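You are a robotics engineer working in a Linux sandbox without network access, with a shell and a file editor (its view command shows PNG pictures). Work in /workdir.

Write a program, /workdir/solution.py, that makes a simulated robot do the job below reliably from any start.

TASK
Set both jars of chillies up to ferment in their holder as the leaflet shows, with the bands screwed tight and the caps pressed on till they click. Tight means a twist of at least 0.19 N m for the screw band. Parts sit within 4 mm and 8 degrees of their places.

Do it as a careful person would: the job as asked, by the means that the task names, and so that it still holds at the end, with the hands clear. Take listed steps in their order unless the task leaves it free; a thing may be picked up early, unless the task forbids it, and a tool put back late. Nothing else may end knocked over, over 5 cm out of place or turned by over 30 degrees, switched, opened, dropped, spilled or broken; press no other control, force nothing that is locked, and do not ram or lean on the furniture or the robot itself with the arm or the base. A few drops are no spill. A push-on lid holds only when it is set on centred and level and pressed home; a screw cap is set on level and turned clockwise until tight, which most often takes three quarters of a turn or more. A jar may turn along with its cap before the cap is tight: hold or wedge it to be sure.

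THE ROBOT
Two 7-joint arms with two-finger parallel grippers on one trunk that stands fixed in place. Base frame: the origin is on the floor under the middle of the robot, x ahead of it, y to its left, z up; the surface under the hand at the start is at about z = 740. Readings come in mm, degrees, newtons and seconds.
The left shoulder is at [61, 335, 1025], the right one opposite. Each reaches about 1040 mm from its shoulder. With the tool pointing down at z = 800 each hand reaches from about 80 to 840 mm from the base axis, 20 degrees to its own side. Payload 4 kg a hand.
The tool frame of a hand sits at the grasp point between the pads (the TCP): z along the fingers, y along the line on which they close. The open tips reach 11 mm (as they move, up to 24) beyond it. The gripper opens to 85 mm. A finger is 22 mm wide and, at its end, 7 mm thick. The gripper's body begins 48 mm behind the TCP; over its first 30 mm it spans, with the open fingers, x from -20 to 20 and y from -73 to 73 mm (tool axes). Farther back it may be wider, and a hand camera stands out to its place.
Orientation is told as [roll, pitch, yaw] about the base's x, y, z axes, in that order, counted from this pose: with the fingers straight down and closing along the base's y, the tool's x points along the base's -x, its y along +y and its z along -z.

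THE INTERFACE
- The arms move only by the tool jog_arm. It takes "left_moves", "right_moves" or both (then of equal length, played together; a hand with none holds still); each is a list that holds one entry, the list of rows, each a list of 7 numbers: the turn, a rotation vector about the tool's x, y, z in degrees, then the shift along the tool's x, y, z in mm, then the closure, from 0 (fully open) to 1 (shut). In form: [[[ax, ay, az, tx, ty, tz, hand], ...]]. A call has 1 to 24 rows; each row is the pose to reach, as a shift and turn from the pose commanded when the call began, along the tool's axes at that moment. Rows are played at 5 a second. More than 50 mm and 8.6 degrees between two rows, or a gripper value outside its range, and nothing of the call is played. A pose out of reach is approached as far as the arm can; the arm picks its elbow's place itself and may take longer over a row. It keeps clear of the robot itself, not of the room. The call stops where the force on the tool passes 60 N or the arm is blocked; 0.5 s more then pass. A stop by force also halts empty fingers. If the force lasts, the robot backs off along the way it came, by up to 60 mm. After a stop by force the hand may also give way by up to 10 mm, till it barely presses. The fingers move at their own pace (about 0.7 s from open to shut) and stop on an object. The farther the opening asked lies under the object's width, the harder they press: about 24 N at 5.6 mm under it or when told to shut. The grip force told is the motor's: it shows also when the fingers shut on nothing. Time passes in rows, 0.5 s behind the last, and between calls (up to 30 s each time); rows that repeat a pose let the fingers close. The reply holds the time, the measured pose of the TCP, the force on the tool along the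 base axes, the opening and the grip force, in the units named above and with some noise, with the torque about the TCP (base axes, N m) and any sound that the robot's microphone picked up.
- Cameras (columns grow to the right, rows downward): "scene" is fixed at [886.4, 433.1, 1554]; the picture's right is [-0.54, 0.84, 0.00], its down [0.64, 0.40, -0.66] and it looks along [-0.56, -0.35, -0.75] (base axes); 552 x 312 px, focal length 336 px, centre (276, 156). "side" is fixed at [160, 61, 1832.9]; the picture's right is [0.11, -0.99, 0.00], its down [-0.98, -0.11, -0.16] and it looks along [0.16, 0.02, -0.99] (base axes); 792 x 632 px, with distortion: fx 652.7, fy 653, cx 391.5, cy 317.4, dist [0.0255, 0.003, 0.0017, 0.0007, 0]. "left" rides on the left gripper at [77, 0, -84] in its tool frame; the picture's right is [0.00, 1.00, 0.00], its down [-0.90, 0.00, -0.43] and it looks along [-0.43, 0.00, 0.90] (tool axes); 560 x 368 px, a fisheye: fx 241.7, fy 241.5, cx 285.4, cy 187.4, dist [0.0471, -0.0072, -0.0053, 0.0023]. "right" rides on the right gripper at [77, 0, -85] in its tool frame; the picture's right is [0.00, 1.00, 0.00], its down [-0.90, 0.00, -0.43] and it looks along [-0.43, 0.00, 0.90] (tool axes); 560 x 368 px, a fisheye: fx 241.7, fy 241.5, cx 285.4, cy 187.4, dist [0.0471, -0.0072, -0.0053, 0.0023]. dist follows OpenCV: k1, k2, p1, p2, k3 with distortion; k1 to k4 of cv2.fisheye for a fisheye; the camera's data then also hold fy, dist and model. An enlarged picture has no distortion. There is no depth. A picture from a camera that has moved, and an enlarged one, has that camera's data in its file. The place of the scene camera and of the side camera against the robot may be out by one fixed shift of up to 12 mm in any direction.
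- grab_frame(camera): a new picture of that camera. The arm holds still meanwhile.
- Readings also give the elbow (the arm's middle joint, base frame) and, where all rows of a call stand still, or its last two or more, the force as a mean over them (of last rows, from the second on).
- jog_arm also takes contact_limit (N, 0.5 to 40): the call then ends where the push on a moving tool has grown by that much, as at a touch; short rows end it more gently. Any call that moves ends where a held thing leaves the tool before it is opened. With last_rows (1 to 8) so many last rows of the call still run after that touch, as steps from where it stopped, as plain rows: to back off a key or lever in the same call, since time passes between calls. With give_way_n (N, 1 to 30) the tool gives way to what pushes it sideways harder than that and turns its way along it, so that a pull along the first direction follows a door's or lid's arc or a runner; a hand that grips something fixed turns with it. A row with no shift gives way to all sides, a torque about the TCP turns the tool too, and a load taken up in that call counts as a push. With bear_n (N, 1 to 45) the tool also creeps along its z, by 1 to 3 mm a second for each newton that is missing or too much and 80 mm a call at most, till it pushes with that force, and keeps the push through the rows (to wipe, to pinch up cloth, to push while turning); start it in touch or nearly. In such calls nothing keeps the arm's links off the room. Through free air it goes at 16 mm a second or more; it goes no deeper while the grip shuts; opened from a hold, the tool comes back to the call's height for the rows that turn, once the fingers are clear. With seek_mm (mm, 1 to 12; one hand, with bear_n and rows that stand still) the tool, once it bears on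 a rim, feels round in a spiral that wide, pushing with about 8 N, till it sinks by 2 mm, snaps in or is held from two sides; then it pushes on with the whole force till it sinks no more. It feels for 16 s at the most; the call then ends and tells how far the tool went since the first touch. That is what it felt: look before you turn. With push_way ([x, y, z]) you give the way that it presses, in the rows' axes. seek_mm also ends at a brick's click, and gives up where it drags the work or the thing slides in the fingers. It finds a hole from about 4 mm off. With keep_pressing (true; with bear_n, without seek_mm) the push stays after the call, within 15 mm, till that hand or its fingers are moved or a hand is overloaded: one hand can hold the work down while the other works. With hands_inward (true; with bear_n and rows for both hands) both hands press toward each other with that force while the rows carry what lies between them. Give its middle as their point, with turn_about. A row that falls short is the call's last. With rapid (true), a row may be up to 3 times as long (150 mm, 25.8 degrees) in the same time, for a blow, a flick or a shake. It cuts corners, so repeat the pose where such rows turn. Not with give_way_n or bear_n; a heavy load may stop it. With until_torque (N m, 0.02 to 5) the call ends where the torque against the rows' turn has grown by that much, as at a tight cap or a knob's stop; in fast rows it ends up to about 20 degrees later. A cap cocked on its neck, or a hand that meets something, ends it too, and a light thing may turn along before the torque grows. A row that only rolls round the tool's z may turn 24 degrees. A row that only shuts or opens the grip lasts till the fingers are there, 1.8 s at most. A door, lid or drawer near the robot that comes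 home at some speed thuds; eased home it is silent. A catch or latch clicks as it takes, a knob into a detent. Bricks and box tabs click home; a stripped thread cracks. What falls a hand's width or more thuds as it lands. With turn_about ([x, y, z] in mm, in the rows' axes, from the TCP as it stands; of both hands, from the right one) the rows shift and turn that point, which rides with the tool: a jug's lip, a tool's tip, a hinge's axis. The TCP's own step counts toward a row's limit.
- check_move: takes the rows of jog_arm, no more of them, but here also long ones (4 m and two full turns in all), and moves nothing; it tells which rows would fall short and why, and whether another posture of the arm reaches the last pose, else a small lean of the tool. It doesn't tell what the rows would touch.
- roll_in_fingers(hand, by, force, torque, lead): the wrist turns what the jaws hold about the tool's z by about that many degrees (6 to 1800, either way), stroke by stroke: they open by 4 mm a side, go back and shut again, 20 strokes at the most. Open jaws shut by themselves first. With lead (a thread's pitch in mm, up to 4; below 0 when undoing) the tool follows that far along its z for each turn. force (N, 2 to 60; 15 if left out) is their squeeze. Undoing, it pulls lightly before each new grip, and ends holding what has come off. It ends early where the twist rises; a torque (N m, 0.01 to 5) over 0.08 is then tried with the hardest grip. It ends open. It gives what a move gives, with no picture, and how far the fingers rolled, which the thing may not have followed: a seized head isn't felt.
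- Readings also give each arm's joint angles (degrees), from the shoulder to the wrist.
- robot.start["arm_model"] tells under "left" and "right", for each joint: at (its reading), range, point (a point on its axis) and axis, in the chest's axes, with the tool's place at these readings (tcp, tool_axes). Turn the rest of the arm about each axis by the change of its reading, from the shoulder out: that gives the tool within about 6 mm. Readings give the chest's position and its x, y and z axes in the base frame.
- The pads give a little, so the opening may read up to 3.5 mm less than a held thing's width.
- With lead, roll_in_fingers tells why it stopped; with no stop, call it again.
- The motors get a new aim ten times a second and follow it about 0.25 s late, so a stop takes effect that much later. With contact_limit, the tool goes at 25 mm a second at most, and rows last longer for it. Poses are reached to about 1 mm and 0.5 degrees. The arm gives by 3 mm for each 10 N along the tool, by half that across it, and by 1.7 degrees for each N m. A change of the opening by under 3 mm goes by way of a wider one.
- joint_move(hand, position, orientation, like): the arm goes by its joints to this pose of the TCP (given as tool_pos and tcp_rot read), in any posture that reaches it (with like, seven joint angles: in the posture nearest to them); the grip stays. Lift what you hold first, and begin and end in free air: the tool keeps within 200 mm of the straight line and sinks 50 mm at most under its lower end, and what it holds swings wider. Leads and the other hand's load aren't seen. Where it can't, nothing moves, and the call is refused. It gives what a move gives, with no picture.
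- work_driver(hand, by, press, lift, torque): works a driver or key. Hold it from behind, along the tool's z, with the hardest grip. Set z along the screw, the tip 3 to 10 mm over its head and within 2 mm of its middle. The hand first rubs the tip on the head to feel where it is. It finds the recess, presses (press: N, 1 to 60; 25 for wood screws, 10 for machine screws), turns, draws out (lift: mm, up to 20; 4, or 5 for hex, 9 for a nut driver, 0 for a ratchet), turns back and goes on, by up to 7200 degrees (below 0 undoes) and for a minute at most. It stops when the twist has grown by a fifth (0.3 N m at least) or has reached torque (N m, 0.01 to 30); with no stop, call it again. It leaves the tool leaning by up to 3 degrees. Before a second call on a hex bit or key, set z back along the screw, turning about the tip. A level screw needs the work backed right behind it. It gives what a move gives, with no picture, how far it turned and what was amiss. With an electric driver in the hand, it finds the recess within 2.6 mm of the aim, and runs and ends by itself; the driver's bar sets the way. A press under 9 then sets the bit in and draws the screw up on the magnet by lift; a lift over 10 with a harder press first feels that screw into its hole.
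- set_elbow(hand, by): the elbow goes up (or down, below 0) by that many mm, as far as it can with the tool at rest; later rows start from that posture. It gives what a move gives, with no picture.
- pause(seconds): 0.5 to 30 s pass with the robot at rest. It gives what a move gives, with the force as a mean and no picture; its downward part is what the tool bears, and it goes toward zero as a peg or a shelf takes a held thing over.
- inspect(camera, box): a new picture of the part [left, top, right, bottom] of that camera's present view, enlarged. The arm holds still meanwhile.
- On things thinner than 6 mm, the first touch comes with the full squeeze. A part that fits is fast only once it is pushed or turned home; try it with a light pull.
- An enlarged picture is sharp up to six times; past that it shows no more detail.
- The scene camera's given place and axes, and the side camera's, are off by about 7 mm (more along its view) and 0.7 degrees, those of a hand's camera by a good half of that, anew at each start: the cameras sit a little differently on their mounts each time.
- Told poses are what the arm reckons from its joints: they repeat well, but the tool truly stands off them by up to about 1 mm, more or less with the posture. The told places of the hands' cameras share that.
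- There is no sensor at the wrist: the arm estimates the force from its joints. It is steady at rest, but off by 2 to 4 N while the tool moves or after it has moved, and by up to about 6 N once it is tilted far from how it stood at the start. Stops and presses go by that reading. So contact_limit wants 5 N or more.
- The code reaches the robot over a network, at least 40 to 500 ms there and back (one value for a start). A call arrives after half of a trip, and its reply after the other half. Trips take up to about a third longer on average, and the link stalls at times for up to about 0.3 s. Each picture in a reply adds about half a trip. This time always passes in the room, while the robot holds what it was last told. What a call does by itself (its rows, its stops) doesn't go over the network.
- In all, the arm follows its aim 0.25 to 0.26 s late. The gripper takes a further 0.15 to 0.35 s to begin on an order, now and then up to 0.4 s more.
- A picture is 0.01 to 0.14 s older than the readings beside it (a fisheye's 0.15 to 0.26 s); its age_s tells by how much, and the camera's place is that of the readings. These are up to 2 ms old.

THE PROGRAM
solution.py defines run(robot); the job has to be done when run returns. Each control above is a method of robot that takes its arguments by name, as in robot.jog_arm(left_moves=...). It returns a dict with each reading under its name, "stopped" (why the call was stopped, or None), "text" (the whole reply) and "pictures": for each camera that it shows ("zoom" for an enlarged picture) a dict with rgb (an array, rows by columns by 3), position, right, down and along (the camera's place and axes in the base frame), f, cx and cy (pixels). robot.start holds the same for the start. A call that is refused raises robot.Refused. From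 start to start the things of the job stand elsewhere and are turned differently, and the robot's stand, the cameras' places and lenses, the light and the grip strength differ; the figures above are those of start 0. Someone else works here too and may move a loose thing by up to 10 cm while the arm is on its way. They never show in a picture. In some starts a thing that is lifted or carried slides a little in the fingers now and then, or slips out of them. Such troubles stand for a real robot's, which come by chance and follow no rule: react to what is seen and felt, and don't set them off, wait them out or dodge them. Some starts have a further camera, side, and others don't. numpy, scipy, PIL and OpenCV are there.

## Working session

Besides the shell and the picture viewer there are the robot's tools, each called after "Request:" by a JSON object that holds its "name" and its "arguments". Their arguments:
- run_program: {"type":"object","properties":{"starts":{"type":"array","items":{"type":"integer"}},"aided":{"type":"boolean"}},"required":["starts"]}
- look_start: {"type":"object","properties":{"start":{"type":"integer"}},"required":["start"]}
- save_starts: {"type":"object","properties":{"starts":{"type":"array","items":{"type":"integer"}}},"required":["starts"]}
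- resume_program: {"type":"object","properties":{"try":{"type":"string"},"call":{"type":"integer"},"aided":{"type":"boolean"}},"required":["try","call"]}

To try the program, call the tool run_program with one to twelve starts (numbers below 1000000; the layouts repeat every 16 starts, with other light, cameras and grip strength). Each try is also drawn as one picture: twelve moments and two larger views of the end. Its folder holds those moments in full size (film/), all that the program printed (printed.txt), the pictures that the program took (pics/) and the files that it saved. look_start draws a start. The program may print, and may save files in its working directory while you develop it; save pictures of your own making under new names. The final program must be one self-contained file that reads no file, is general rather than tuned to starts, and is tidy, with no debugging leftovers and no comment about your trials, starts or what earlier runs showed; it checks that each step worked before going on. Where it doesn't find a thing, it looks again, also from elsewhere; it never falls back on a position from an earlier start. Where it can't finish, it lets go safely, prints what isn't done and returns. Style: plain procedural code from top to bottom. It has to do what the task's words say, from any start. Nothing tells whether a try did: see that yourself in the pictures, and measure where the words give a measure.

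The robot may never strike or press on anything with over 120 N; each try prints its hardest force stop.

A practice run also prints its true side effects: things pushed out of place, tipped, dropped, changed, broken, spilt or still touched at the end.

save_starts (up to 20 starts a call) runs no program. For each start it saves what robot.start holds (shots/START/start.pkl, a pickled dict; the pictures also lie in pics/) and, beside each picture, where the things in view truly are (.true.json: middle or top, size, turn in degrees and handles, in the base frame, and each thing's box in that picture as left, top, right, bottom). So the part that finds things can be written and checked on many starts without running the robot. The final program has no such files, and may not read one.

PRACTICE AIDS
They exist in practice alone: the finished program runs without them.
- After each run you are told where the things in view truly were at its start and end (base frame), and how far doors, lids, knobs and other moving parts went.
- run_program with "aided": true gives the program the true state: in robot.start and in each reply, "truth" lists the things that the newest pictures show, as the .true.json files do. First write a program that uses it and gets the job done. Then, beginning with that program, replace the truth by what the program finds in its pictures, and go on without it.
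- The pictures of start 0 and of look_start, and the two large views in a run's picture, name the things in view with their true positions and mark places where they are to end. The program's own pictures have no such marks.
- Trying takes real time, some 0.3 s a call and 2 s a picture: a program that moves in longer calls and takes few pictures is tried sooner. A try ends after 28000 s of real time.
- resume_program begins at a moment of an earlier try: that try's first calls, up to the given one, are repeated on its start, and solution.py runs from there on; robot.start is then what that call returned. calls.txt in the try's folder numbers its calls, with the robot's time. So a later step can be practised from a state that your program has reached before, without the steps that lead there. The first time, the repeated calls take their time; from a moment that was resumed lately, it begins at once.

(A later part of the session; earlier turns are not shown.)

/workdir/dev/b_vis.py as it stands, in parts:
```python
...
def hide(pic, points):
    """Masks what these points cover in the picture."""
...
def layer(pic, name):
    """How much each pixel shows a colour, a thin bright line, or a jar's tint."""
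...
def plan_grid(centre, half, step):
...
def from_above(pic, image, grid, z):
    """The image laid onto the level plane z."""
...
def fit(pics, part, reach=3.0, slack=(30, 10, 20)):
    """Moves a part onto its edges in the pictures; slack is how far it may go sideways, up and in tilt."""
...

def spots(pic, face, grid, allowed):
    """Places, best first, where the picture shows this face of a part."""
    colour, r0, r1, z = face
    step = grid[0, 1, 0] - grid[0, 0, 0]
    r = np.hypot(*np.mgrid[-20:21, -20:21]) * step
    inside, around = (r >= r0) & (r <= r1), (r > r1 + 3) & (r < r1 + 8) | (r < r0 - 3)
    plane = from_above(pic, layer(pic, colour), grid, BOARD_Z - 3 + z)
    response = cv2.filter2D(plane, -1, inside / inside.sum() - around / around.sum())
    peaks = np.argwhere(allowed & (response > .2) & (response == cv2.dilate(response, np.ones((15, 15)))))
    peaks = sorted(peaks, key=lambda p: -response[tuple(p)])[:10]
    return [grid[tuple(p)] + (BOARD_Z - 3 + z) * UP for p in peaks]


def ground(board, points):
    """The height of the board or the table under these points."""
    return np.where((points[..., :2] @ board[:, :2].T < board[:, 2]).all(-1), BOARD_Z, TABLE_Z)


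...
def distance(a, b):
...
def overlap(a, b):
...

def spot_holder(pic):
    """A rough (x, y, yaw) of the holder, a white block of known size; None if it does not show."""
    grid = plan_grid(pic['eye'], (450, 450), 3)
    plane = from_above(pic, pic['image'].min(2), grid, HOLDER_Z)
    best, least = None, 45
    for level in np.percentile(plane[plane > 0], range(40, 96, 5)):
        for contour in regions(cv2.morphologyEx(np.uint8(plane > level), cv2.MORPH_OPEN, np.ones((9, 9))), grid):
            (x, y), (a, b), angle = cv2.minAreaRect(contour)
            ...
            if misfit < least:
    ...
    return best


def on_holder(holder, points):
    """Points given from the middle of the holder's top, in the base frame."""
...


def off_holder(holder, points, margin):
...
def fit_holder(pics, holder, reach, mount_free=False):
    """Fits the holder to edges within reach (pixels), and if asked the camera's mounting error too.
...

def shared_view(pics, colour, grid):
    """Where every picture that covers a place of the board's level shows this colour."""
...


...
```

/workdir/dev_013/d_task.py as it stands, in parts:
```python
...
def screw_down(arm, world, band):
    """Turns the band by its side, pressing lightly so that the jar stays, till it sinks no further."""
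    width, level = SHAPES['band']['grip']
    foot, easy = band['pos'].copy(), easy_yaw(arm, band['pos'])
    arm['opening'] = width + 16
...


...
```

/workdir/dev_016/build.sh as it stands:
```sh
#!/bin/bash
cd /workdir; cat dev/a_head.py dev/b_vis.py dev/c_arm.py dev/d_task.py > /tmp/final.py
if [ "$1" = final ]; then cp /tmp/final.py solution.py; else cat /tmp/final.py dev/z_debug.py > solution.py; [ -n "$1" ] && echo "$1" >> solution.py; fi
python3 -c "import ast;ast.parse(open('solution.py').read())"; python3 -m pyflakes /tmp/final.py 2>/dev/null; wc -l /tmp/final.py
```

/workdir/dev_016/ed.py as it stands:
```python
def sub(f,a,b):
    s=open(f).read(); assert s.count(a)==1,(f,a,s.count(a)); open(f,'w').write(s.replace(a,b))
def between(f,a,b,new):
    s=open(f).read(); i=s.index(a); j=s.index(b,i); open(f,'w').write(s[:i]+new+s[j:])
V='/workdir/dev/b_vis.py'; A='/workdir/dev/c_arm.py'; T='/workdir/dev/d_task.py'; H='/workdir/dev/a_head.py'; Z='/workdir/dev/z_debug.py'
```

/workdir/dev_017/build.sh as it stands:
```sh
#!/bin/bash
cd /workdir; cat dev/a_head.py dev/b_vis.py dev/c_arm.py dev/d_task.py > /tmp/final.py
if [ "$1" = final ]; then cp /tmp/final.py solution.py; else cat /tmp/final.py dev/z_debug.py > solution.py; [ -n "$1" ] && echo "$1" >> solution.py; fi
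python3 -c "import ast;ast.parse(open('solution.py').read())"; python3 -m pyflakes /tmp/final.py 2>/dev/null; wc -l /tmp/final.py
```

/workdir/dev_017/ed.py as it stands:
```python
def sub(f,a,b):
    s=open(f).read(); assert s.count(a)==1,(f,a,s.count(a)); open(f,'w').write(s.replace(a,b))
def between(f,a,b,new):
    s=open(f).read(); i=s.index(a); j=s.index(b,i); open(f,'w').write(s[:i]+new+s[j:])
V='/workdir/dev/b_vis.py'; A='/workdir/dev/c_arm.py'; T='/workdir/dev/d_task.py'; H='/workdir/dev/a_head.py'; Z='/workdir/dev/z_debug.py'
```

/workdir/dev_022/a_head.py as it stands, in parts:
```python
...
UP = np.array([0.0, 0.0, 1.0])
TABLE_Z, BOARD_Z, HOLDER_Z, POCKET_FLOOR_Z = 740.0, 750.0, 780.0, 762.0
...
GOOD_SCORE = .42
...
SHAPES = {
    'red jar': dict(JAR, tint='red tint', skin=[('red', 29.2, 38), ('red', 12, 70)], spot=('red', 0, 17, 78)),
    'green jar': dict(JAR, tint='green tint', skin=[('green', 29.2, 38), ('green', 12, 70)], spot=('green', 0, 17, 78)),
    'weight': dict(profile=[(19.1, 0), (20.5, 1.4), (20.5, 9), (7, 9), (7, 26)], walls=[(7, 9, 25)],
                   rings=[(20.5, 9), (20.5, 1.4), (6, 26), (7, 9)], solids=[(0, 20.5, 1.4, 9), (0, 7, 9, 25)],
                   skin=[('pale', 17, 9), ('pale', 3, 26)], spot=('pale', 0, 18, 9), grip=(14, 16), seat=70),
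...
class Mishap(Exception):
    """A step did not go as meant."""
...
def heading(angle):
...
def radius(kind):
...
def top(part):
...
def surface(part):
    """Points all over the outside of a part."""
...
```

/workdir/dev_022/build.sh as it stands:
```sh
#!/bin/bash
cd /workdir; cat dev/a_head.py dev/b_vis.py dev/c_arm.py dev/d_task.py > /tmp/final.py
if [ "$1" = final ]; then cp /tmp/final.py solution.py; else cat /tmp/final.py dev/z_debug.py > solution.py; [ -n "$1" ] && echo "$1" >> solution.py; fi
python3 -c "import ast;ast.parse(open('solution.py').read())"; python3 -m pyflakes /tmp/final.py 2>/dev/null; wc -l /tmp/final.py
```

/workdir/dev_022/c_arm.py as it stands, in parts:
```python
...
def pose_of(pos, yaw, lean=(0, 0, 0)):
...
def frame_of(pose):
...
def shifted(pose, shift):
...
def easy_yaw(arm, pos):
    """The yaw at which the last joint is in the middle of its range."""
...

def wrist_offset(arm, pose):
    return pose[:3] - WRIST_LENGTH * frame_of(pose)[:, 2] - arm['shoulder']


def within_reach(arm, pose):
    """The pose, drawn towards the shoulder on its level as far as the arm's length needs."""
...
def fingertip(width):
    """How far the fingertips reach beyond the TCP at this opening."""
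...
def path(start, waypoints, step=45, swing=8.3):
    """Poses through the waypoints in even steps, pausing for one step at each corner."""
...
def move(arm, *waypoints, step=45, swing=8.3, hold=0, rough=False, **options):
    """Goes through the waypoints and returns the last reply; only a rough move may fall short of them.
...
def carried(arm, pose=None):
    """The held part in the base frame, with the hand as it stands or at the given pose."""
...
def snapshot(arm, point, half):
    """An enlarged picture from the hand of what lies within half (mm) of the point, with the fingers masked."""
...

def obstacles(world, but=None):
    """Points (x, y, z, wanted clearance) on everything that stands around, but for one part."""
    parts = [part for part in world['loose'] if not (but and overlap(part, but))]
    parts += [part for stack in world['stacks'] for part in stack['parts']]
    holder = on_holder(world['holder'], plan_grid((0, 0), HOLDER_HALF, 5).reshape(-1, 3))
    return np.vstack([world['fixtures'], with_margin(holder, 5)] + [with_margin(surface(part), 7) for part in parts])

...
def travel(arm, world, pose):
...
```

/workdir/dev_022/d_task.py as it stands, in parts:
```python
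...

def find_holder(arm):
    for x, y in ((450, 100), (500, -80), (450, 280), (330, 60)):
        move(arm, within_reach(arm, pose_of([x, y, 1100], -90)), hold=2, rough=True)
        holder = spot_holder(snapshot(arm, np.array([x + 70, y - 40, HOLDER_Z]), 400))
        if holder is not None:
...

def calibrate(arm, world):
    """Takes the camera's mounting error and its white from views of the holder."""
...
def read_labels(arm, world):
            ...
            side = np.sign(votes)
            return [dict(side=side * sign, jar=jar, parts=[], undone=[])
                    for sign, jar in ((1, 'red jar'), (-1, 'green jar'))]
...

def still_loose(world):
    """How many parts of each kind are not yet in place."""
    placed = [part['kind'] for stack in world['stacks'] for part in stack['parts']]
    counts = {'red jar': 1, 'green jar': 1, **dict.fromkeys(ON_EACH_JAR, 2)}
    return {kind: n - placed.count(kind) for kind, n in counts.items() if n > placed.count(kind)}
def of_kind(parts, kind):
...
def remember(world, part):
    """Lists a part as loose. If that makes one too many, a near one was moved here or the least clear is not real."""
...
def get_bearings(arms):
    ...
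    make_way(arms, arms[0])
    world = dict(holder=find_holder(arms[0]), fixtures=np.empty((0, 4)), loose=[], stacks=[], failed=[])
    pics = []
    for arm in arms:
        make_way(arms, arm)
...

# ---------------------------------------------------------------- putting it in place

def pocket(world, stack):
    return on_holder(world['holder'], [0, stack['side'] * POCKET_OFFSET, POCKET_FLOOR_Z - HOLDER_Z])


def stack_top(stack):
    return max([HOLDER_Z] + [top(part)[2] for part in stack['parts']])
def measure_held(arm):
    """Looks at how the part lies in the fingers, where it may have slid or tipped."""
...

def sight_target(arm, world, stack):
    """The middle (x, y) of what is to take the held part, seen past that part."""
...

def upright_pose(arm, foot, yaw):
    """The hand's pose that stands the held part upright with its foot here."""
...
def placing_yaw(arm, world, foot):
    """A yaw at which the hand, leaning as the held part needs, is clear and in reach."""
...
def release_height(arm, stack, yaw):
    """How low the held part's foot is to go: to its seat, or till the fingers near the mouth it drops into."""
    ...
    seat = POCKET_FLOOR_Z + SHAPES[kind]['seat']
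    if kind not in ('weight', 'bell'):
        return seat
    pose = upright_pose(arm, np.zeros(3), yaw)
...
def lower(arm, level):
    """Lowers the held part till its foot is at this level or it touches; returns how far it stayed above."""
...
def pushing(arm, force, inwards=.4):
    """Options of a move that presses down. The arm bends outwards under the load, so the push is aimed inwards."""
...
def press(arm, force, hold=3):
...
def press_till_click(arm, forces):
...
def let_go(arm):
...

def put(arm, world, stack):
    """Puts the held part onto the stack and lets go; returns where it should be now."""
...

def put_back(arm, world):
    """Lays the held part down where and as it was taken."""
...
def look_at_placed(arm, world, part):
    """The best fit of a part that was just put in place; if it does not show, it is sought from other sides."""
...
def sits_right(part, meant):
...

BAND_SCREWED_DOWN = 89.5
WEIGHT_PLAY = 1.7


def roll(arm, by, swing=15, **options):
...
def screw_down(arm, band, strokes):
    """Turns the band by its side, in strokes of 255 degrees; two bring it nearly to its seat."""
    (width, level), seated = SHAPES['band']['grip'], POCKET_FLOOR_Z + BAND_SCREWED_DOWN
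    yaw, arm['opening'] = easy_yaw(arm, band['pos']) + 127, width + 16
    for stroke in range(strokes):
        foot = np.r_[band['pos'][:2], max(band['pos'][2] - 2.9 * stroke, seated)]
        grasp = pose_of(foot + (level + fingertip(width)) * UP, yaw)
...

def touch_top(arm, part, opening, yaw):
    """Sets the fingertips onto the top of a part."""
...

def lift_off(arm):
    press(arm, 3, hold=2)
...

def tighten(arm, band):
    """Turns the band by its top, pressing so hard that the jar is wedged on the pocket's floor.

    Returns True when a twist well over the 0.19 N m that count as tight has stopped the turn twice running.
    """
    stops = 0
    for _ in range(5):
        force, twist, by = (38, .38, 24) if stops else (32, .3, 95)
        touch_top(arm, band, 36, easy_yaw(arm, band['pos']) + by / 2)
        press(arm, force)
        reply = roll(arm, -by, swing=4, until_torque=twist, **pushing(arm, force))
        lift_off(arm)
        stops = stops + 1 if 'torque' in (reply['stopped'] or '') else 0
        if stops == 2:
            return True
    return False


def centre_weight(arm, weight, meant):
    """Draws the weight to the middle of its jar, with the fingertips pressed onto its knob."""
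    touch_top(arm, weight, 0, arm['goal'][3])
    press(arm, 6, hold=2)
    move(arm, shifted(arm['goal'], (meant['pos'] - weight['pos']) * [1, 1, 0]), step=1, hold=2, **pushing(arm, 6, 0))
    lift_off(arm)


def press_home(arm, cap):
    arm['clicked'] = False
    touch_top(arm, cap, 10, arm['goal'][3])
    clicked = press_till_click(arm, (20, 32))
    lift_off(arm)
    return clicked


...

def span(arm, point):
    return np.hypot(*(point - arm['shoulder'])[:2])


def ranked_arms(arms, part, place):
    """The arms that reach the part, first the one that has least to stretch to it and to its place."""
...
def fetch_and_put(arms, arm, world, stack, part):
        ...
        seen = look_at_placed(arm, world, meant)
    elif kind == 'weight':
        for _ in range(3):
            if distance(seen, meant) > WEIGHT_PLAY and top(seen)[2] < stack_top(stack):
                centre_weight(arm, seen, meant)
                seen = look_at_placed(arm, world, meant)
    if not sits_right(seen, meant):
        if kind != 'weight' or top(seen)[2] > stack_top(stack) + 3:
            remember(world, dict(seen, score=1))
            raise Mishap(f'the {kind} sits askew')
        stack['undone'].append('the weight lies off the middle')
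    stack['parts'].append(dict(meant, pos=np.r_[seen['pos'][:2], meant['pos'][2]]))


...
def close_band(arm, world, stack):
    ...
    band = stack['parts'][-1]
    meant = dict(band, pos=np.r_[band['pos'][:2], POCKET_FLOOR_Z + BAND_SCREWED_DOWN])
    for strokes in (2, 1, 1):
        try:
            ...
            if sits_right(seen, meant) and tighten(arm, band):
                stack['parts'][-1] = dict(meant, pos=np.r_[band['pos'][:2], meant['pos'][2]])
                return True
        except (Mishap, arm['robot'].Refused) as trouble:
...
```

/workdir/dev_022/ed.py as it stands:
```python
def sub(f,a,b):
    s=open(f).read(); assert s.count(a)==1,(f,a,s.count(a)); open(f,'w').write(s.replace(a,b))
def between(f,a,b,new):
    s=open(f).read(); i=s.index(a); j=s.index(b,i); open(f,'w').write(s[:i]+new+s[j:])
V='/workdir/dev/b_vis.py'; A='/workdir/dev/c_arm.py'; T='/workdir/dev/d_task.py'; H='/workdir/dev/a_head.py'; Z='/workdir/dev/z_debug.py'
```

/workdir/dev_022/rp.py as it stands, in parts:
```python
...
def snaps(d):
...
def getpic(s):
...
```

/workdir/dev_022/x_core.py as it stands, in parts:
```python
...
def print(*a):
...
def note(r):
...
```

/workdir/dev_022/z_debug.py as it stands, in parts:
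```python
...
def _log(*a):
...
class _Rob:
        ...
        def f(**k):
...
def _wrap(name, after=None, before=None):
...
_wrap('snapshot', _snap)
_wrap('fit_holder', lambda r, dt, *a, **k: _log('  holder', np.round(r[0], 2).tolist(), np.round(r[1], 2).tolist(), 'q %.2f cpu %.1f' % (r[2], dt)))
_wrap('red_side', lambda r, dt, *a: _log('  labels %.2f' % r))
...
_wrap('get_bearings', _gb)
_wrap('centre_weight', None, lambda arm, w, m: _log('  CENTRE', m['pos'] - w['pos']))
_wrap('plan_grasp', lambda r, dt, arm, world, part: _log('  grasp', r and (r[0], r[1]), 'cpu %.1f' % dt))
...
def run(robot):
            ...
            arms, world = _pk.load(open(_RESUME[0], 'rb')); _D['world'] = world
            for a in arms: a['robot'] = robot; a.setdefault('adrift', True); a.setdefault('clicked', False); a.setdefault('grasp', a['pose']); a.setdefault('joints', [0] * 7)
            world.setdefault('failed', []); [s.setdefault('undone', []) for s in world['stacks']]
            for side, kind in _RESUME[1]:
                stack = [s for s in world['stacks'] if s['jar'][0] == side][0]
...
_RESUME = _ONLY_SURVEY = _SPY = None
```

```bash
cd /workdir; python3 - <<'E'
exec(open('/workdir/dev/ed.py').read())
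sub(T,'''def still_loose(world):
    """How many parts of each kind are not yet in place."""
    placed = [part['kind'] for stack in world['stacks'] for part in stack['parts']]
''','''def still_loose(world):
    """How many parts of each kind are not yet in place."""
    placed = [part['kind'] for part in stacked(world)]
''')
sub(A,'''def obstacles(world, but=None):
    """Points (x, y, z, wanted clearance) on everything that stands around, but for one part."""
    parts = [part for part in world['loose'] if not (but and overlap(part, but))]
    parts += [part for stack in world['stacks'] for part in stack['parts']]
''','''def stacked(world):
    return [part for stack in world['stacks'] for part in stack['parts']]


def obstacles(world, but=None):
    """Points (x, y, z, wanted clearance) on everything that stands around, but for one part."""
    parts = [part for part in world['loose'] if not (but and overlap(part, but))] + stacked(world)
''')
sub(T,"jar=jar, parts=[], undone=[])","jar=jar, parts=[], undone=[], clicked=False)")
between(T,'def sight_target(','def upright_pose(','''def holder_stayed(arm, world, stack):
    """Fits the holder anew, seen past the held part. If it has been shifted, it is sought and the stacks follow."""
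    before = world['holder']
    pic = snapshot(arm, on_holder(before, [0, stack['side'] * 30, 0]), 130)
    for part in [carried(arm)] + stacked(world):
        hide(pic, surface(part))
    _, holder, quality = fit_holder([pic], before, 10)
    if quality < .85:
        pic = snapshot(arm, on_holder(before, [0, 0, 0]), 400)
        hide(pic, surface(carried(arm)))
        fits = [fit_holder([pic], before + shift, 24) for shift in plan_grid((0, 0), (100, 100), 25).reshape(-1, 3)]
        _, holder, quality = max(fits, key=lambda found: found[2])
        if quality < .35:
            raise Mishap('the holder is not to be seen')
    world['holder'] = holder
    if np.abs(holder - before).max() < 3:
        return True
    for each in world['stacks']:
        each['parts'] = [seated(part['kind'], pocket(world, each), part['pos'][2]) for part in each['parts']]
    return False


def sight_target(arm, world, stack):
    """The middle (x, y) of what is to take the held part; None if the holder has been shifted."""
    below = {'band': 'lid', 'cup': 'lid', 'bell': 'cup', 'cap': 'cup'}.get(arm['held']['kind'])
    if below:
        part = of_kind(stack['parts'], below)[0]
        pic = snapshot(arm, top(part), 40)
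        hide(pic, surface(carried(arm)))
        seen = fit([pic], dict(part, kind='grommet') if below == 'lid' else part, 3, (30, .5, 1))
        if seen['score'] > GOOD_SCORE:
            return top(seen)[:2]
    if not holder_stayed(arm, world, stack):
        return None
    return top(part)[:2] if below == 'cup' else pocket(world, stack)[:2]


def free_spots(world):
    """Spots all over the board, and how far each is from the nearest thing."""
    spots = plan_grid(world['holder'], (200, 360), 10).reshape(-1, 3) + BOARD_Z * UP
    spots = spots[(spots[:, :2] @ world['board'][:, :2].T - world['board'][:, 2]).max(1) < -35]
    return spots, cKDTree(obstacles(world)[:, :2]).query(spots[:, :2])[0]


def spot_by_pocket(arm, world, stack):
    """A spot on the near side of the pocket, such that a jar on its way there and on is over little but the board."""
    things, spots = cKDTree(obstacles(world)[:, :2]), free_spots(world)[0]
    spots, cost = spots[spots[:, 0] < world['holder'][0] + 20], 0
    for end, weight in ((carried(arm)['pos'], .03), (pocket(world, stack), .3)):
        over_things = things.query(np.linspace(end, spots, 20)[..., :2])[0] < radius(stack['jar']) + 5
        cost += np.hypot(*(spots - end)[:, :2].T) * (weight + over_things.mean(0))
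    cost += 1000 * ((things.query(spots[:, :2])[0] < radius(stack['jar']) + 12) | (span(arm, spots) > 660))
    return spots[np.argmin(cost + 1000 * (np.hypot(*(spots - pocket(world, stack))[:, :2].T) > 130))]


def bring_near(arm, world, stack):
    """Takes the held part to where the camera sees past it to its place; a jar goes low and round the other parts."""
    near = pocket(world, stack) - [38, 0, 0]
    if arm['held']['kind'] == stack['jar']:
        near = spot_by_pocket(arm, world, stack)
        travel(arm, world, within_reach(arm, pose_of([near[0], near[1], arm['goal'][2]], -180)))
    view = pose_of([near[0], near[1], 0], -180)
    lowest = min(surface(carried(arm, view))[:, 2].min(), -fingertip(arm['width']))
    travel(arm, world, within_reach(arm, shifted(view, (stack_top(stack) + 38 - lowest) * UP)))


''')
between(T,'def put(arm','def put_back(','''def insert(arm, stack, foot, yaw):
    """Lowers the held part onto the stack; True, with the part let go, if it went to its seat."""
    kind = arm['held']['kind']
    move(arm, upright_pose(arm, foot + 5 * UP, yaw), step=15)
    level, overshoot = release_height(arm, stack, yaw), 0 if kind in PLAY else 3
    arm['clicked'] = False
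    above = lower(arm, level - overshoot) - overshoot
    if kind == 'cap':
        stack['clicked'] = press_till_click(arm, (10, 19))
    elif above > 2.5 and overshoot:
        move(arm, hold=2, seek_mm=3, **pushing(arm, 12, inwards=0))
        above = carried(arm)['pos'][2] - level
    if above < 2.5 or kind == 'cap':
        let_go(arm)
        return True
    move(arm, shifted(arm['goal'], 25 * UP), step=12)
    return False


def put(arm, world, stack):
    """Puts the held part onto the stack and lets go; returns where it should be now."""
    kind = arm['held']['kind']
    for nudge in ((0, 0), (0, 0), (0, 0), (1, 0), (-1, 0), (0, 1), (0, -1)):
        bring_near(arm, world, stack)
        measure_held(arm)
        target = sight_target(arm, world, stack)
        if target is None:
            continue
        foot = np.r_[target + nudge, stack_top(stack)]
        yaw = placing_yaw(arm, world, foot)
        travel(arm, world, upright_pose(arm, foot + 25 * UP, yaw))
        try:
            if not insert(arm, stack, foot, yaw):
                continue
        except Elsewhere as trouble:
            print(f"{stack['jar']}: {trouble}, right over its place")
            move(arm, shifted(arm['goal'], 35 * UP), step=12)
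        return seated(kind, foot, POCKET_FLOOR_Z + SHAPES[kind]['seat'])
    raise Mishap(f'the {kind} does not go into its place')


def set_down(arm, world, near):
    """Stands the held part on the free spot of the board that is nearest to a place."""
    spots, space = free_spots(world)
    crowding, stretch = np.maximum(85 - space, 0), np.maximum(span(arm, spots) - 630, 0)
    foot = spots[np.argmin(np.hypot(*(spots - near)[:, :2].T) + 20 * (crowding + stretch))]
    yaw = placing_yaw(arm, world, foot + 10 * UP)
    travel(arm, world, upright_pose(arm, foot + 25 * UP, yaw))
    measure_held(arm)
    move(arm, upright_pose(arm, foot + 10 * UP, yaw), step=10)
    lower(arm, BOARD_Z - 3)
    remember(world, dict(carried(arm), score=1))
    let_go(arm)


''')
sub(T,'''def stack_top(stack):''','''def seated(kind, place, level):
    return dict(kind=kind, pos=np.r_[place[:2], level], axis=UP)


def stack_top(stack):''')
sub(T,"    if kind not in ('weight', 'bell'):\n","    if kind not in PLAY:\n")
sub(T,'''# ---------------------------------------------------------------- putting it in place
''','''# ---------------------------------------------------------------- putting it in place

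# The parts that are let down loose into a mouth, and how far off its middle they may stay.
PLAY = {'weight': 1.7, 'bell': 1.4}

''')
sub(T,"BAND_SCREWED_DOWN = 89.5\nWEIGHT_PLAY = 1.7\n","""BAND_SCREWED_DOWN = 89.5
# The push (N) on the band's top and the twist (N m) that ends the turn, try by try; 0.19 N m count as tight.
TIGHTENINGS = [(32, .3), (38, .35), (38, .3), (42, .27), (42, .25), (42, .25)]
""")
sub(T,'''def span(arm, point):
    return np.hypot(*(point - arm['shoulder'])[:2])


''','')
sub(A,'''def wrist_offset(''','''def span(arm, points):
    return np.linalg.norm((points - arm['shoulder'])[..., :2], axis=-1)


def wrist_offset(''')
between(T,'def touch_top(','def lift_off(','''def touch_top(arm, point, opening, yaw, pitch=0):
    """Sets the fingertips onto a point from above; with the hand pitched, only their lower edge."""
    arm['opening'] = opening
    pose = pose_of(point, yaw, pitch * heading(yaw + 90))
    pose = shifted(pose, frame_of(pose) @ [11 * np.sign(pitch), 0, -fingertip(opening)])
    move(arm, shifted(np.r_[pose[:3], arm['goal'][3:]], 30 * UP), shifted(pose, 30 * UP), hold=2)
    move(arm, shifted(pose, 8 * UP), step=10)
    move(arm, shifted(pose, -4 * UP), step=3, contact_limit=6)


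''')
between(T,'def tighten(','def press_home(','''def tighten(arm, band):
    """Turns the band by its top, pressing so hard that the jar is wedged on the pocket's floor.

    Returns True when the twist has ended the turn twice running, or more often if the band has hardly turned.
    """
    stops, turned = 0, 0
    for force, twist in TIGHTENINGS:
        by = max(95 - turned, 30)
        yaw = easy_yaw(arm, band['pos']) + by / 2
        touch_top(arm, top(band), 36, yaw)
        press(arm, force)
        reply = roll(arm, -by, swing=4, until_torque=twist, **pushing(arm, force))
        turned += yaw - arm['pose'][3]
        lift_off(arm)
        stops = stops + 1 if 'torque' in (reply['stopped'] or '') else 0
        if stops >= (2 if turned > 50 else 4):
            return True
    return False


def draw_to_middle(arm, part, meant):
    """Draws a weight or a bell to the middle of the mouth that it lies in, with the fingertips pressed onto it."""
    shift = (meant['pos'] - part['pos']) * [1, 1, 0]
    if part['kind'] == 'bell':
        touch_top(arm, top(part) + shift / 2, 0, -180, pitch=30)
    else:
        touch_top(arm, top(part), 0, arm['goal'][3])
    press(arm, 6, hold=2)
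    move(arm, shifted(arm['goal'], shift), step=1, hold=2, **pushing(arm, 6, inwards=0))
    lift_off(arm)


''')
sub(T,"    touch_top(arm, cap, 10, arm['goal'][3])","    touch_top(arm, top(cap), 10, arm['goal'][3])")
sub(T,'''    elif kind == 'weight':
        for _ in range(3):
            if distance(seen, meant) > WEIGHT_PLAY and top(seen)[2] < stack_top(stack):
                centre_weight(arm, seen, meant)
                seen = look_at_placed(arm, world, meant)
    if not sits_right(seen, meant):
        if kind != 'weight' or top(seen)[2] > stack_top(stack) + 3:
            remember(world, dict(seen, score=1))
            raise Mishap(f'the {kind} sits askew')
        stack['undone'].append('the weight lies off the middle')
    stack['parts'].append(dict(meant, pos=np.r_[seen['pos'][:2], meant['pos'][2]]))
''','''    elif kind in PLAY:
        for _ in range(3):
            if distance(seen, meant) > PLAY[kind] and top(seen)[2] < stack_top(stack):
                draw_to_middle(arm, seen, meant)
                seen = look_at_placed(arm, world, meant)
    if not sits_right(seen, meant):
        if kind not in PLAY or top(seen)[2] > stack_top(stack) + 3:
            remember(world, dict(seen, score=1))
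            raise Mishap(f'the {kind} sits askew')
        stack['undone'].append(f'the {kind} lies off the middle')
    stack['parts'].append(seated(kind, seen['pos'], meant['pos'][2]))
''')
sub(T,'''    meant = dict(band, pos=np.r_[band['pos'][:2], POCKET_FLOOR_Z + BAND_SCREWED_DOWN])
''','''    meant = seated('band', band['pos'], POCKET_FLOOR_Z + BAND_SCREWED_DOWN)
''')
sub(T,'''                stack['parts'][-1] = dict(meant, pos=np.r_[band['pos'][:2], meant['pos'][2]])
''','''                stack['parts'][-1] = seated('band', band['pos'], meant['pos'][2])
''')
sub(T,'''    (width, level), seated = SHAPES['band']['grip'], POCKET_FLOOR_Z + BAND_SCREWED_DOWN
''','''    width, level = SHAPES['band']['grip']
''')
sub(T,"max(band['pos'][2] - 2.9 * stroke, seated)]","max(band['pos'][2] - 2.9 * stroke, POCKET_FLOOR_Z + BAND_SCREWED_DOWN)]")
sub(Z,"_wrap('centre_weight', None,","_wrap('spot_by_pocket', lambda r, dt, arm, world, stack: _log('  SPOT', r - pocket(world, stack), 'cpu %.1f' % dt))\n_wrap('draw_to_middle', None,")
sub(Z,"[s.setdefault('undone', []) for s in world['stacks']]","[(s.setdefault('undone', []), s.setdefault('clicked', False)) for s in world['stacks']]")
E
cat > /tmp/t1.py <<'E'
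exec(open('/workdir/dev/rp.py').read())
rng=np.random.default_rng(0)
for d in ('022_start128','022_start136','022_start139'):
    S=[s for s in snaps(d) if (s['by']=='sight_target' and s['args'][1]==130) or (s['by']=='look_round' and s['arm']['pose'][2]>1050 and abs(s['arm']['pose'][1]-s['world']['holder'][1])<150)]
    for s in S[::3][:4]:
        pic=getpic(s); w=s['world']
        if s['arm']['held']: hide(pic,surface(carried(s['arm'])))
        before=w['holder']+np.r_[rng.uniform(-70,70,2),rng.uniform(-12,12)]
        t0=time.process_time()
        fits=[fit_holder([pic],before+sh,24) for sh in plan_grid((0,0),(100,100),25).reshape(-1,3)]
        _,h,q=max(fits,key=lambda f:f[2]); wrong=max(f[2] for f in fits if np.abs(f[1]-w['holder']).max()>5)
        print(d[4:],s['call'],s['by'],len(stacked(w)),'prior',before-w['holder'],'err',h-w['holder'],'q %.2f wrong %.2f cpu %.1f'%(q,wrong,time.process_time()-t0))
E
python3 /tmp/t1.py
```

```text
start128 42 look_round 0 prior [ 19.17 -32.23 -11.02] err [-0.01 -0.67 -0.01] q 1.00 wrong 0.57 cpu 9.0
start128 107 sight_target 1 prior [-67.69  43.86   9.91] err [-88.91 -59.71   3.68] q 0.56 wrong 0.56 cpu 8.0
start128 165 sight_target 4 prior [14.93 32.13  1.05] err [0.39 1.59 0.31] q 0.82 wrong 0.57 cpu 8.0
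start136 41 look_round 0 prior [ 60.91  44.22 -11.93] err [-0.48 -0.    0.  ] q 1.00 wrong 0.68 cpu 9.0
start136 109 look_round 1 prior [ 50.04 -65.3    5.51] err [ 1.62  0.58 -0.14] q 0.96 wrong 0.62 cpu 9.1
start136 164 sight_target 3 prior [-45.41  50.85   1.  ] err [-1.6  -1.12  0.27] q 0.79 wrong 0.54 cpu 8.3
start136 203 look_round 5 prior [-28.04 -10.82 -11.32] err [-0.51  1.09  0.06] q 0.89 wrong 0.68 cpu 8.9
start139 41 look_round 0 prior [-52.6   23.89   3.53] err [-0.61 -0.29 -0.05] q 1.00 wrong 0.71 cpu 8.7
start139 100 sight_target 0 prior [ 16.15 -16.29  11.93] err [-64.51  -5.65  10.09] q 0.57 wrong 0.57 cpu 6.6
start139 159 sight_target 3 prior [67.32 25.98  3.61] err [-0.26 -0.57 -0.35] q 0.85 wrong 0.70 cpu 8.1
```

```bash
cd /workdir; cat > /tmp/t1.py <<'E'
exec(open('/workdir/dev/rp.py').read())
def seek_holder(pic):
    grid, window = plan_grid(pic['eye'], (450, 450), 3), plan_grid((0, 0), (129, 129), 3)
    plane, fits = from_above(pic, np.minimum(pic['image'].min(2), 1), grid, HOLDER_Z), []
    shown = from_above(pic, 1.0, grid, HOLDER_Z)
    plane += (1 - shown) * plane.sum() / shown.sum()
    for yaw in range(-40, 41, 5):
        inside, near = (~off_holder([0, 0, yaw], window, margin) for margin in (0, 12))
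        response = cv2.filter2D(plane, -1, inside / inside.sum() - (near & ~inside) / (near & ~inside).sum())
        x, y, _ = grid.reshape(-1, 3)[response.argmax()]
        fits.append(fit_holder([pic], [x, y, yaw], 24)[1:])
    return max(fits, key=lambda found: found[1]), fits
def truth_h(s):
    t=[t for t in s['truth'] if t['name']=='jar holder']
    return np.r_[t[0]['centre'][:2],t[0]['yaw']+90] if t else s['world']['holder']
for d in sorted(glob.glob('/workdir/runs/022_*')):
    S=snaps(d)
    S=[S[0]]+[s for s in S if s['call']<400 and ((s['by']=='sight_target' and s['args'][1]==130) or (s['by']=='look_round' and s['arm']['pose'][2]>1050 and abs(s['arm']['pose'][1]-s['world']['holder'][1])<150 and stacked(s['world'])))][::2][:6]
    out=[]
    for s in S:
        pic=getpic(s)
        if s['arm']['held']: hide(pic,surface(carried(s['arm'])))
        t0=time.process_time(); (h,q),fits=seek_holder(pic); T=truth_h(s)
        wrong=max([f[1] for f in fits if np.abs(f[0]-T).max()>9]+[0])
        out.append('%s%d %.0f q%.2f/%.2f'%(s['by'][0],len(stacked(s['world'])) if s['world'] else 0,np.abs(h-T).max(),q,wrong))
    print(os.path.basename(d)[9:],' | '.join(out),'cpu %.1f'%(time.process_time()-t0))
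E
python3 /tmp/t1.py
```

```text
128 f0 5 q1.00/0.70 | s0 0 q0.98/0.49 | s2 17 q0.51/0.51 | s4 1 q0.82/0.44 cpu 2.1
129 f0 2 q1.00/0.54 | s0 1 q0.97/0.51 | s0 1 q0.97/0.47 | s0 1 q0.97/0.49 | s0 1 q0.97/0.45 | s0 1 q0.96/0.46 | s0 0 q0.98/0.51 cpu 1.6
130 f0 1 q1.00/0.00 | s0 1 q0.99/0.48 | s2 1 q0.88/0.56 | s4 1 q0.81/0.52 cpu 2.1
131 f0 3 q1.00/0.00 | s0 1 q0.99/0.28 | s1 1 q0.87/0.31 | s3 52 q0.55/0.55 | s5 2 q0.77/0.35 cpu 2.1
133 f0 6 q1.00/0.45 | s0 1 q0.99/0.48 | s2 0 q0.85/0.58 | s4 1 q0.78/0.49 cpu 2.0
135 f0 3 q1.00/0.60 | s0 0 q0.99/0.49 | s2 1 q0.85/0.39 | s4 0 q0.81/0.51 cpu 1.8
136 f0 8 q1.00/0.00 | s0 0 q0.99/0.37 | s1 1 q0.86/0.35 | s3 47 q0.48/0.48 | l5 2 q0.86/0.47 | l5 2 q0.86/0.51 | l5 1 q0.81/0.61 cpu 1.6
137 f0 3 q1.00/0.47 | s0 0 q0.99/0.48 | s2 1 q0.83/0.43 | s4 1 q0.76/0.50 cpu 2.2
138 f0 5 q1.00/0.00 | s0 1 q0.99/0.49 | s1 1 q0.89/0.54 | s3 50 q0.56/0.56 | s5 1 q0.75/0.48 cpu 1.7
139 f0 5 q1.00/0.46 | s0 0 q0.99/0.54 | s2 0 q0.84/0.44 | s4 1 q0.81/0.50 cpu 2.1
140 f0 5 q1.00/0.46 | s0 1 q0.99/0.56 | s2 1 q0.81/0.48 | s4 0 q0.84/0.57 cpu 2.2
141 f0 1 q1.00/0.00 | s0 2 q0.99/0.50 | s2 2 q0.84/0.52 | s4 2 q0.80/0.51 cpu 2.0
```

```bash
cd /workdir; python3 - <<'E'
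exec(open('/workdir/dev/ed.py').read())
between(V,'def spot_holder(','def on_holder(','')
sub(V,'''def shared_view(''','''def seek_holder(pic):
    """The (x, y, yaw) of the holder, a white block of known size, wherever it is in the picture; None if nowhere."""
    grid, window = plan_grid(pic['eye'], (450, 450), 3), plan_grid((0, 0), (129, 129), 3)
    plane, shown = (from_above(pic, image, grid, HOLDER_Z) for image in (pic['image'].min(2), 1.0))
    plane += (1 - shown) * plane.sum() / shown.sum()
    fits = []
    for yaw in range(-45, 46, 5):
        inside, near = (~off_holder([0, 0, yaw], window, margin) for margin in (0, 12))
        response = cv2.filter2D(plane, -1, inside / inside.sum() - (near & ~inside) / (near & ~inside).sum())
        fits += [fit_holder([pic], [x, y, yaw], 24) for x, y, _ in peaks(response, grid, True)[:3]]
    _, holder, quality = max(fits, key=lambda found: found[2])
    return holder if quality > .7 else None


def shared_view(''')
between(V,'def spots(','def ground(','''def peaks(response, grid, allowed):
    """The places of the grid, best first, where the response is higher than all around."""
    crest = allowed & (response == cv2.dilate(response, np.ones((15, 15))))
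    return grid[crest][np.argsort(-response[crest])]


def spots(pic, face, grid, allowed):
    """Places, best first, where the picture shows this face of a part."""
    colour, r0, r1, z = face
    step = grid[0, 1, 0] - grid[0, 0, 0]
    r = np.hypot(*np.mgrid[-20:21, -20:21]) * step
    inside, around = (r >= r0) & (r <= r1), (r > r1 + 3) & (r < r1 + 8) | (r < r0 - 3)
    plane = from_above(pic, layer(pic, colour), grid, BOARD_Z - 3 + z)
    response = cv2.filter2D(plane, -1, inside / inside.sum() - around / around.sum())
    return peaks(response, grid, allowed & (response > .2))[:10] + (BOARD_Z - 3 + z) * UP


''')
sub(T,'holder = spot_holder(snapshot(','holder = seek_holder(snapshot(')
between(T,'def holder_stayed(','    world[\'holder\'] = holder\n    if np.abs','''def holder_stayed(arm, world, stack):
    """Fits the holder anew, seen past the held part. If it has been shifted, it is sought and the stacks follow."""
    before = world['holder']
    pic = snapshot(arm, on_holder(before, [0, stack['side'] * 30, 0]), 130)
    for part in [carried(arm)] + stacked(world):
        hide(pic, surface(part))
    _, holder, quality = fit_holder([pic], before, 10)
    if quality < .85:
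        holder = find_holder(arm, [arm['goal'], shifted(arm['goal'], [-40, 0, 110])] + high_views(arm))
''')
between(T,'def find_holder(','def calibrate(','''def high_views(arm):
    places = ((450, 100), (500, -80), (450, 280), (330, 60))
    return [pose_of([x, y * arm['sign'], 1100], -180 + 90 * arm['sign']) for x, y in places]


def find_holder(arm, poses):
    """Seeks the holder from one pose of the hand after another."""
    for pose in poses:
        move(arm, within_reach(arm, pose), step=30, hold=2, rough=True)
        pic = snapshot(arm, np.r_[pose[0] + 50, pose[1], HOLDER_Z], 400)
        if arm['held']:
            hide(pic, surface(carried(arm)))
        holder = seek_holder(pic)
        if holder is not None:
            return holder
    raise Mishap('the holder is not to be seen')


''')
sub(T,"world = dict(holder=find_holder(arms[0]), fixtures=np.empty((0, 4)), loose=[], stacks=[], failed=[])\n    pics = []\n",
"holder, pics = find_holder(arms[0], high_views(arms[0])), []\n    world = dict(holder=holder, fixtures=np.empty((0, 4)), loose=[], stacks=[], failed=[])\n")
sub(Z,"_wrap('fit_holder', lambda r, dt, *a, **k: _log(","_wrap('seek_holder', lambda r, dt, *a: _log('  SEEK', r, 'cpu %.1f' % dt))\n_wrap('fit_holder', lambda r, dt, *a, **k: (a[2] < 24 or k) and _log(")
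E
grep -n "def holder_stayed" -A22 dev/d_task.py; cat > /tmp/t1.py <<'E'
exec(open('/workdir/dev/rp.py').read())
def truth_h(s):
    t=[t for t in s['truth'] if t['name']=='jar holder']
    return np.r_[t[0]['centre'][:2],t[0]['yaw']+90] if t else s['world']['holder']
out=[]
for d in sorted(glob.glob('/workdir/runs/016_*'))+['022_start131','022_start136','022_start138']:
    S=snaps(d)
    S=[S[0]]+[s for s in S if '022' in d and s['call']<400 and (s['by']=='sight_target' and s['args'][1]==130) and len(stacked(s['world']))==3]
    for s in S:
        pic=getpic(s)
        if s['arm']['held']: hide(pic,surface(carried(s['arm'])))
        t0=time.process_time(); h=seek_holder(pic); T=truth_h(s)
        out.append('%s %s'%(s['by'][0],None if h is None else round(np.abs(h-T).max())))
print(out,'cpu %.1f'%(time.process_time()-t0))
E
python3 /tmp/t1.py
```

```text
335:def holder_stayed(arm, world, stack):
336-    """Fits the holder anew, seen past the held part. If it has been shifted, it is sought and the stacks follow."""
337-    before = world['holder']
338-    pic = snapshot(arm, on_holder(before, [0, stack['side'] * 30, 0]), 130)
339-    for part in [carried(arm)] + stacked(world):
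340-        hide(pic, surface(part))
341-    _, holder, quality = fit_holder([pic], before, 10)
342-    if quality < .85:
343-        holder = find_holder(arm, [arm['goal'], shifted(arm['goal'], [-40, 0, 110])] + high_views(arm))
344-    world['holder'] = holder
345-    if np.abs(holder - before).max() < 3:
346-        return True
347-    for each in world['stacks']:
348-        each['parts'] = [seated(part['kind'], pocket(world, each), part['pos'][2]) for part in each['parts']]
349-    return False
350-
351-
352-def sight_target(arm, world, stack):
353-    """The middle (x, y) of what is to take the held part; None if the holder has been shifted."""
354-    below = {'band': 'lid', 'cup': 'lid', 'bell': 'cup', 'cap': 'cup'}.get(arm['held']['kind'])
355-    if below:
356-        part = of_kind(stack['parts'], below)[0]
357-        pic = snapshot(arm, top(part), 40)
['f 5', 'f 0', 'f 2', 'f 3', 'f 2', 'f 6', 'f 1', 'f 2', 'f 4', 'f 7', 'f 6', 'f 3', 'f 3', 's 1', 'f 8', 's 1', 'f 5', 's 1'] cpu 5.8
```

```bash
cd /workdir; python3 - <<'E'
exec(open('/workdir/dev/ed.py').read())
sub(Z,"            world.setdefault('failed', []);","""            for a in arms:
                if len(_RESUME) > 2: note(a, robot.start, _RESUME[2].get(a['side'], a['pose'][3])); a['goal'] = a['pose']; a['parked'] = False
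            world.setdefault('failed', []);""")
E
dev/build.sh "_RESUME=('/workdir/runs/022_start129/state_71.pkl',[('g','green jar'),('r','red jar'),('g','weight')],{'right':-180})"
```

```text
1565 /tmp/final.py
```

Request:
{"name": "resume_program", "arguments": {"try": "022_start129", "call": 84, "aided": true}}

```text
start 129: the program ran to its end; ended at 231 s after 78 calls; force stops 0; side effects: none; picture: runs/023_start129/film.png
truly, at the start (base frame, mm): red chilli jar middle [363.0, 358.0, 800.0], turned -66.0 degrees; pickling weight middle [544.0, 380.0, 763.0], turned 59.0 degrees; grommet lid middle [413.0, 102.0, 762.0], turned 111.0 degrees; airlock cup middle [342.0, 201.0, 783.0], turned -3.0 degrees; airlock bell middle [581.0, 147.0, 768.0], turned -137.0 degrees; green chilli jar middle [469.0, -282.0, 800.0], turned 54.0 degrees; pickling weight middle [575.0, -325.0, 763.0], turned -177.0 degrees; grommet lid middle [288.0, -282.0, 754.0], turned 114.0 degrees; airlock cup middle [285.0, -68.0, 773.0], turned -34.0 degrees; airlock bell middle [544.0, -122.0, 768.0], turned -109.0 degrees; screw band middle [507.0, 287.0, 758.0], turned 104.0 degrees; airlock cap middle [305.0, 139.0, 754.0], turned -61.0 degrees; screw band middle [648.0, -308.0, 754.0], turned -79.0 degrees; airlock cap middle [395.0, -198.0, 756.0], turned -56.0 degrees; jar holder middle [520.0, 10.0, 765.0], turned -90.0 degrees; blue prep board middle [470.0, 10.0, 753.0], turned -90.0 degrees
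truly, at the end (base frame, mm): red chilli jar middle [527.0, 89.0, 812.0], turned -157.0 degrees; pickling weight middle [544.0, 386.0, 763.0], turned 59.0 degrees; grommet lid middle [413.0, 107.0, 762.0], turned 111.0 degrees; airlock cup middle [342.0, 206.0, 783.0], turned -3.0 degrees; airlock bell middle [581.0, 152.0, 768.0], turned -137.0 degrees; green chilli jar middle [519.0, -22.0, 812.0], turned 135.0 degrees; pickling weight middle [519.0, -21.0, 845.0], turned -175.0 degrees; grommet lid middle [288.0, -280.0, 754.0], turned 118.0 degrees; airlock cup middle [285.0, -68.0, 773.0], turned -34.0 degrees; airlock bell middle [545.0, -117.0, 768.0], turned -109.0 degrees; screw band middle [507.0, 293.0, 758.0], turned 104.0 degrees; airlock cap middle [305.0, 143.0, 754.0], turned -57.0 degrees; screw band middle [648.0, -305.0, 754.0], turned -83.0 degrees; airlock cap middle [396.0, -193.0, 756.0], turned -56.0 degrees; jar holder middle [522.0, 34.0, 765.0], turned -94.0 degrees; blue prep board middle [471.0, 15.0, 753.0], turned -90.0 degrees
[6] green jar: the green jar is not where it was
```

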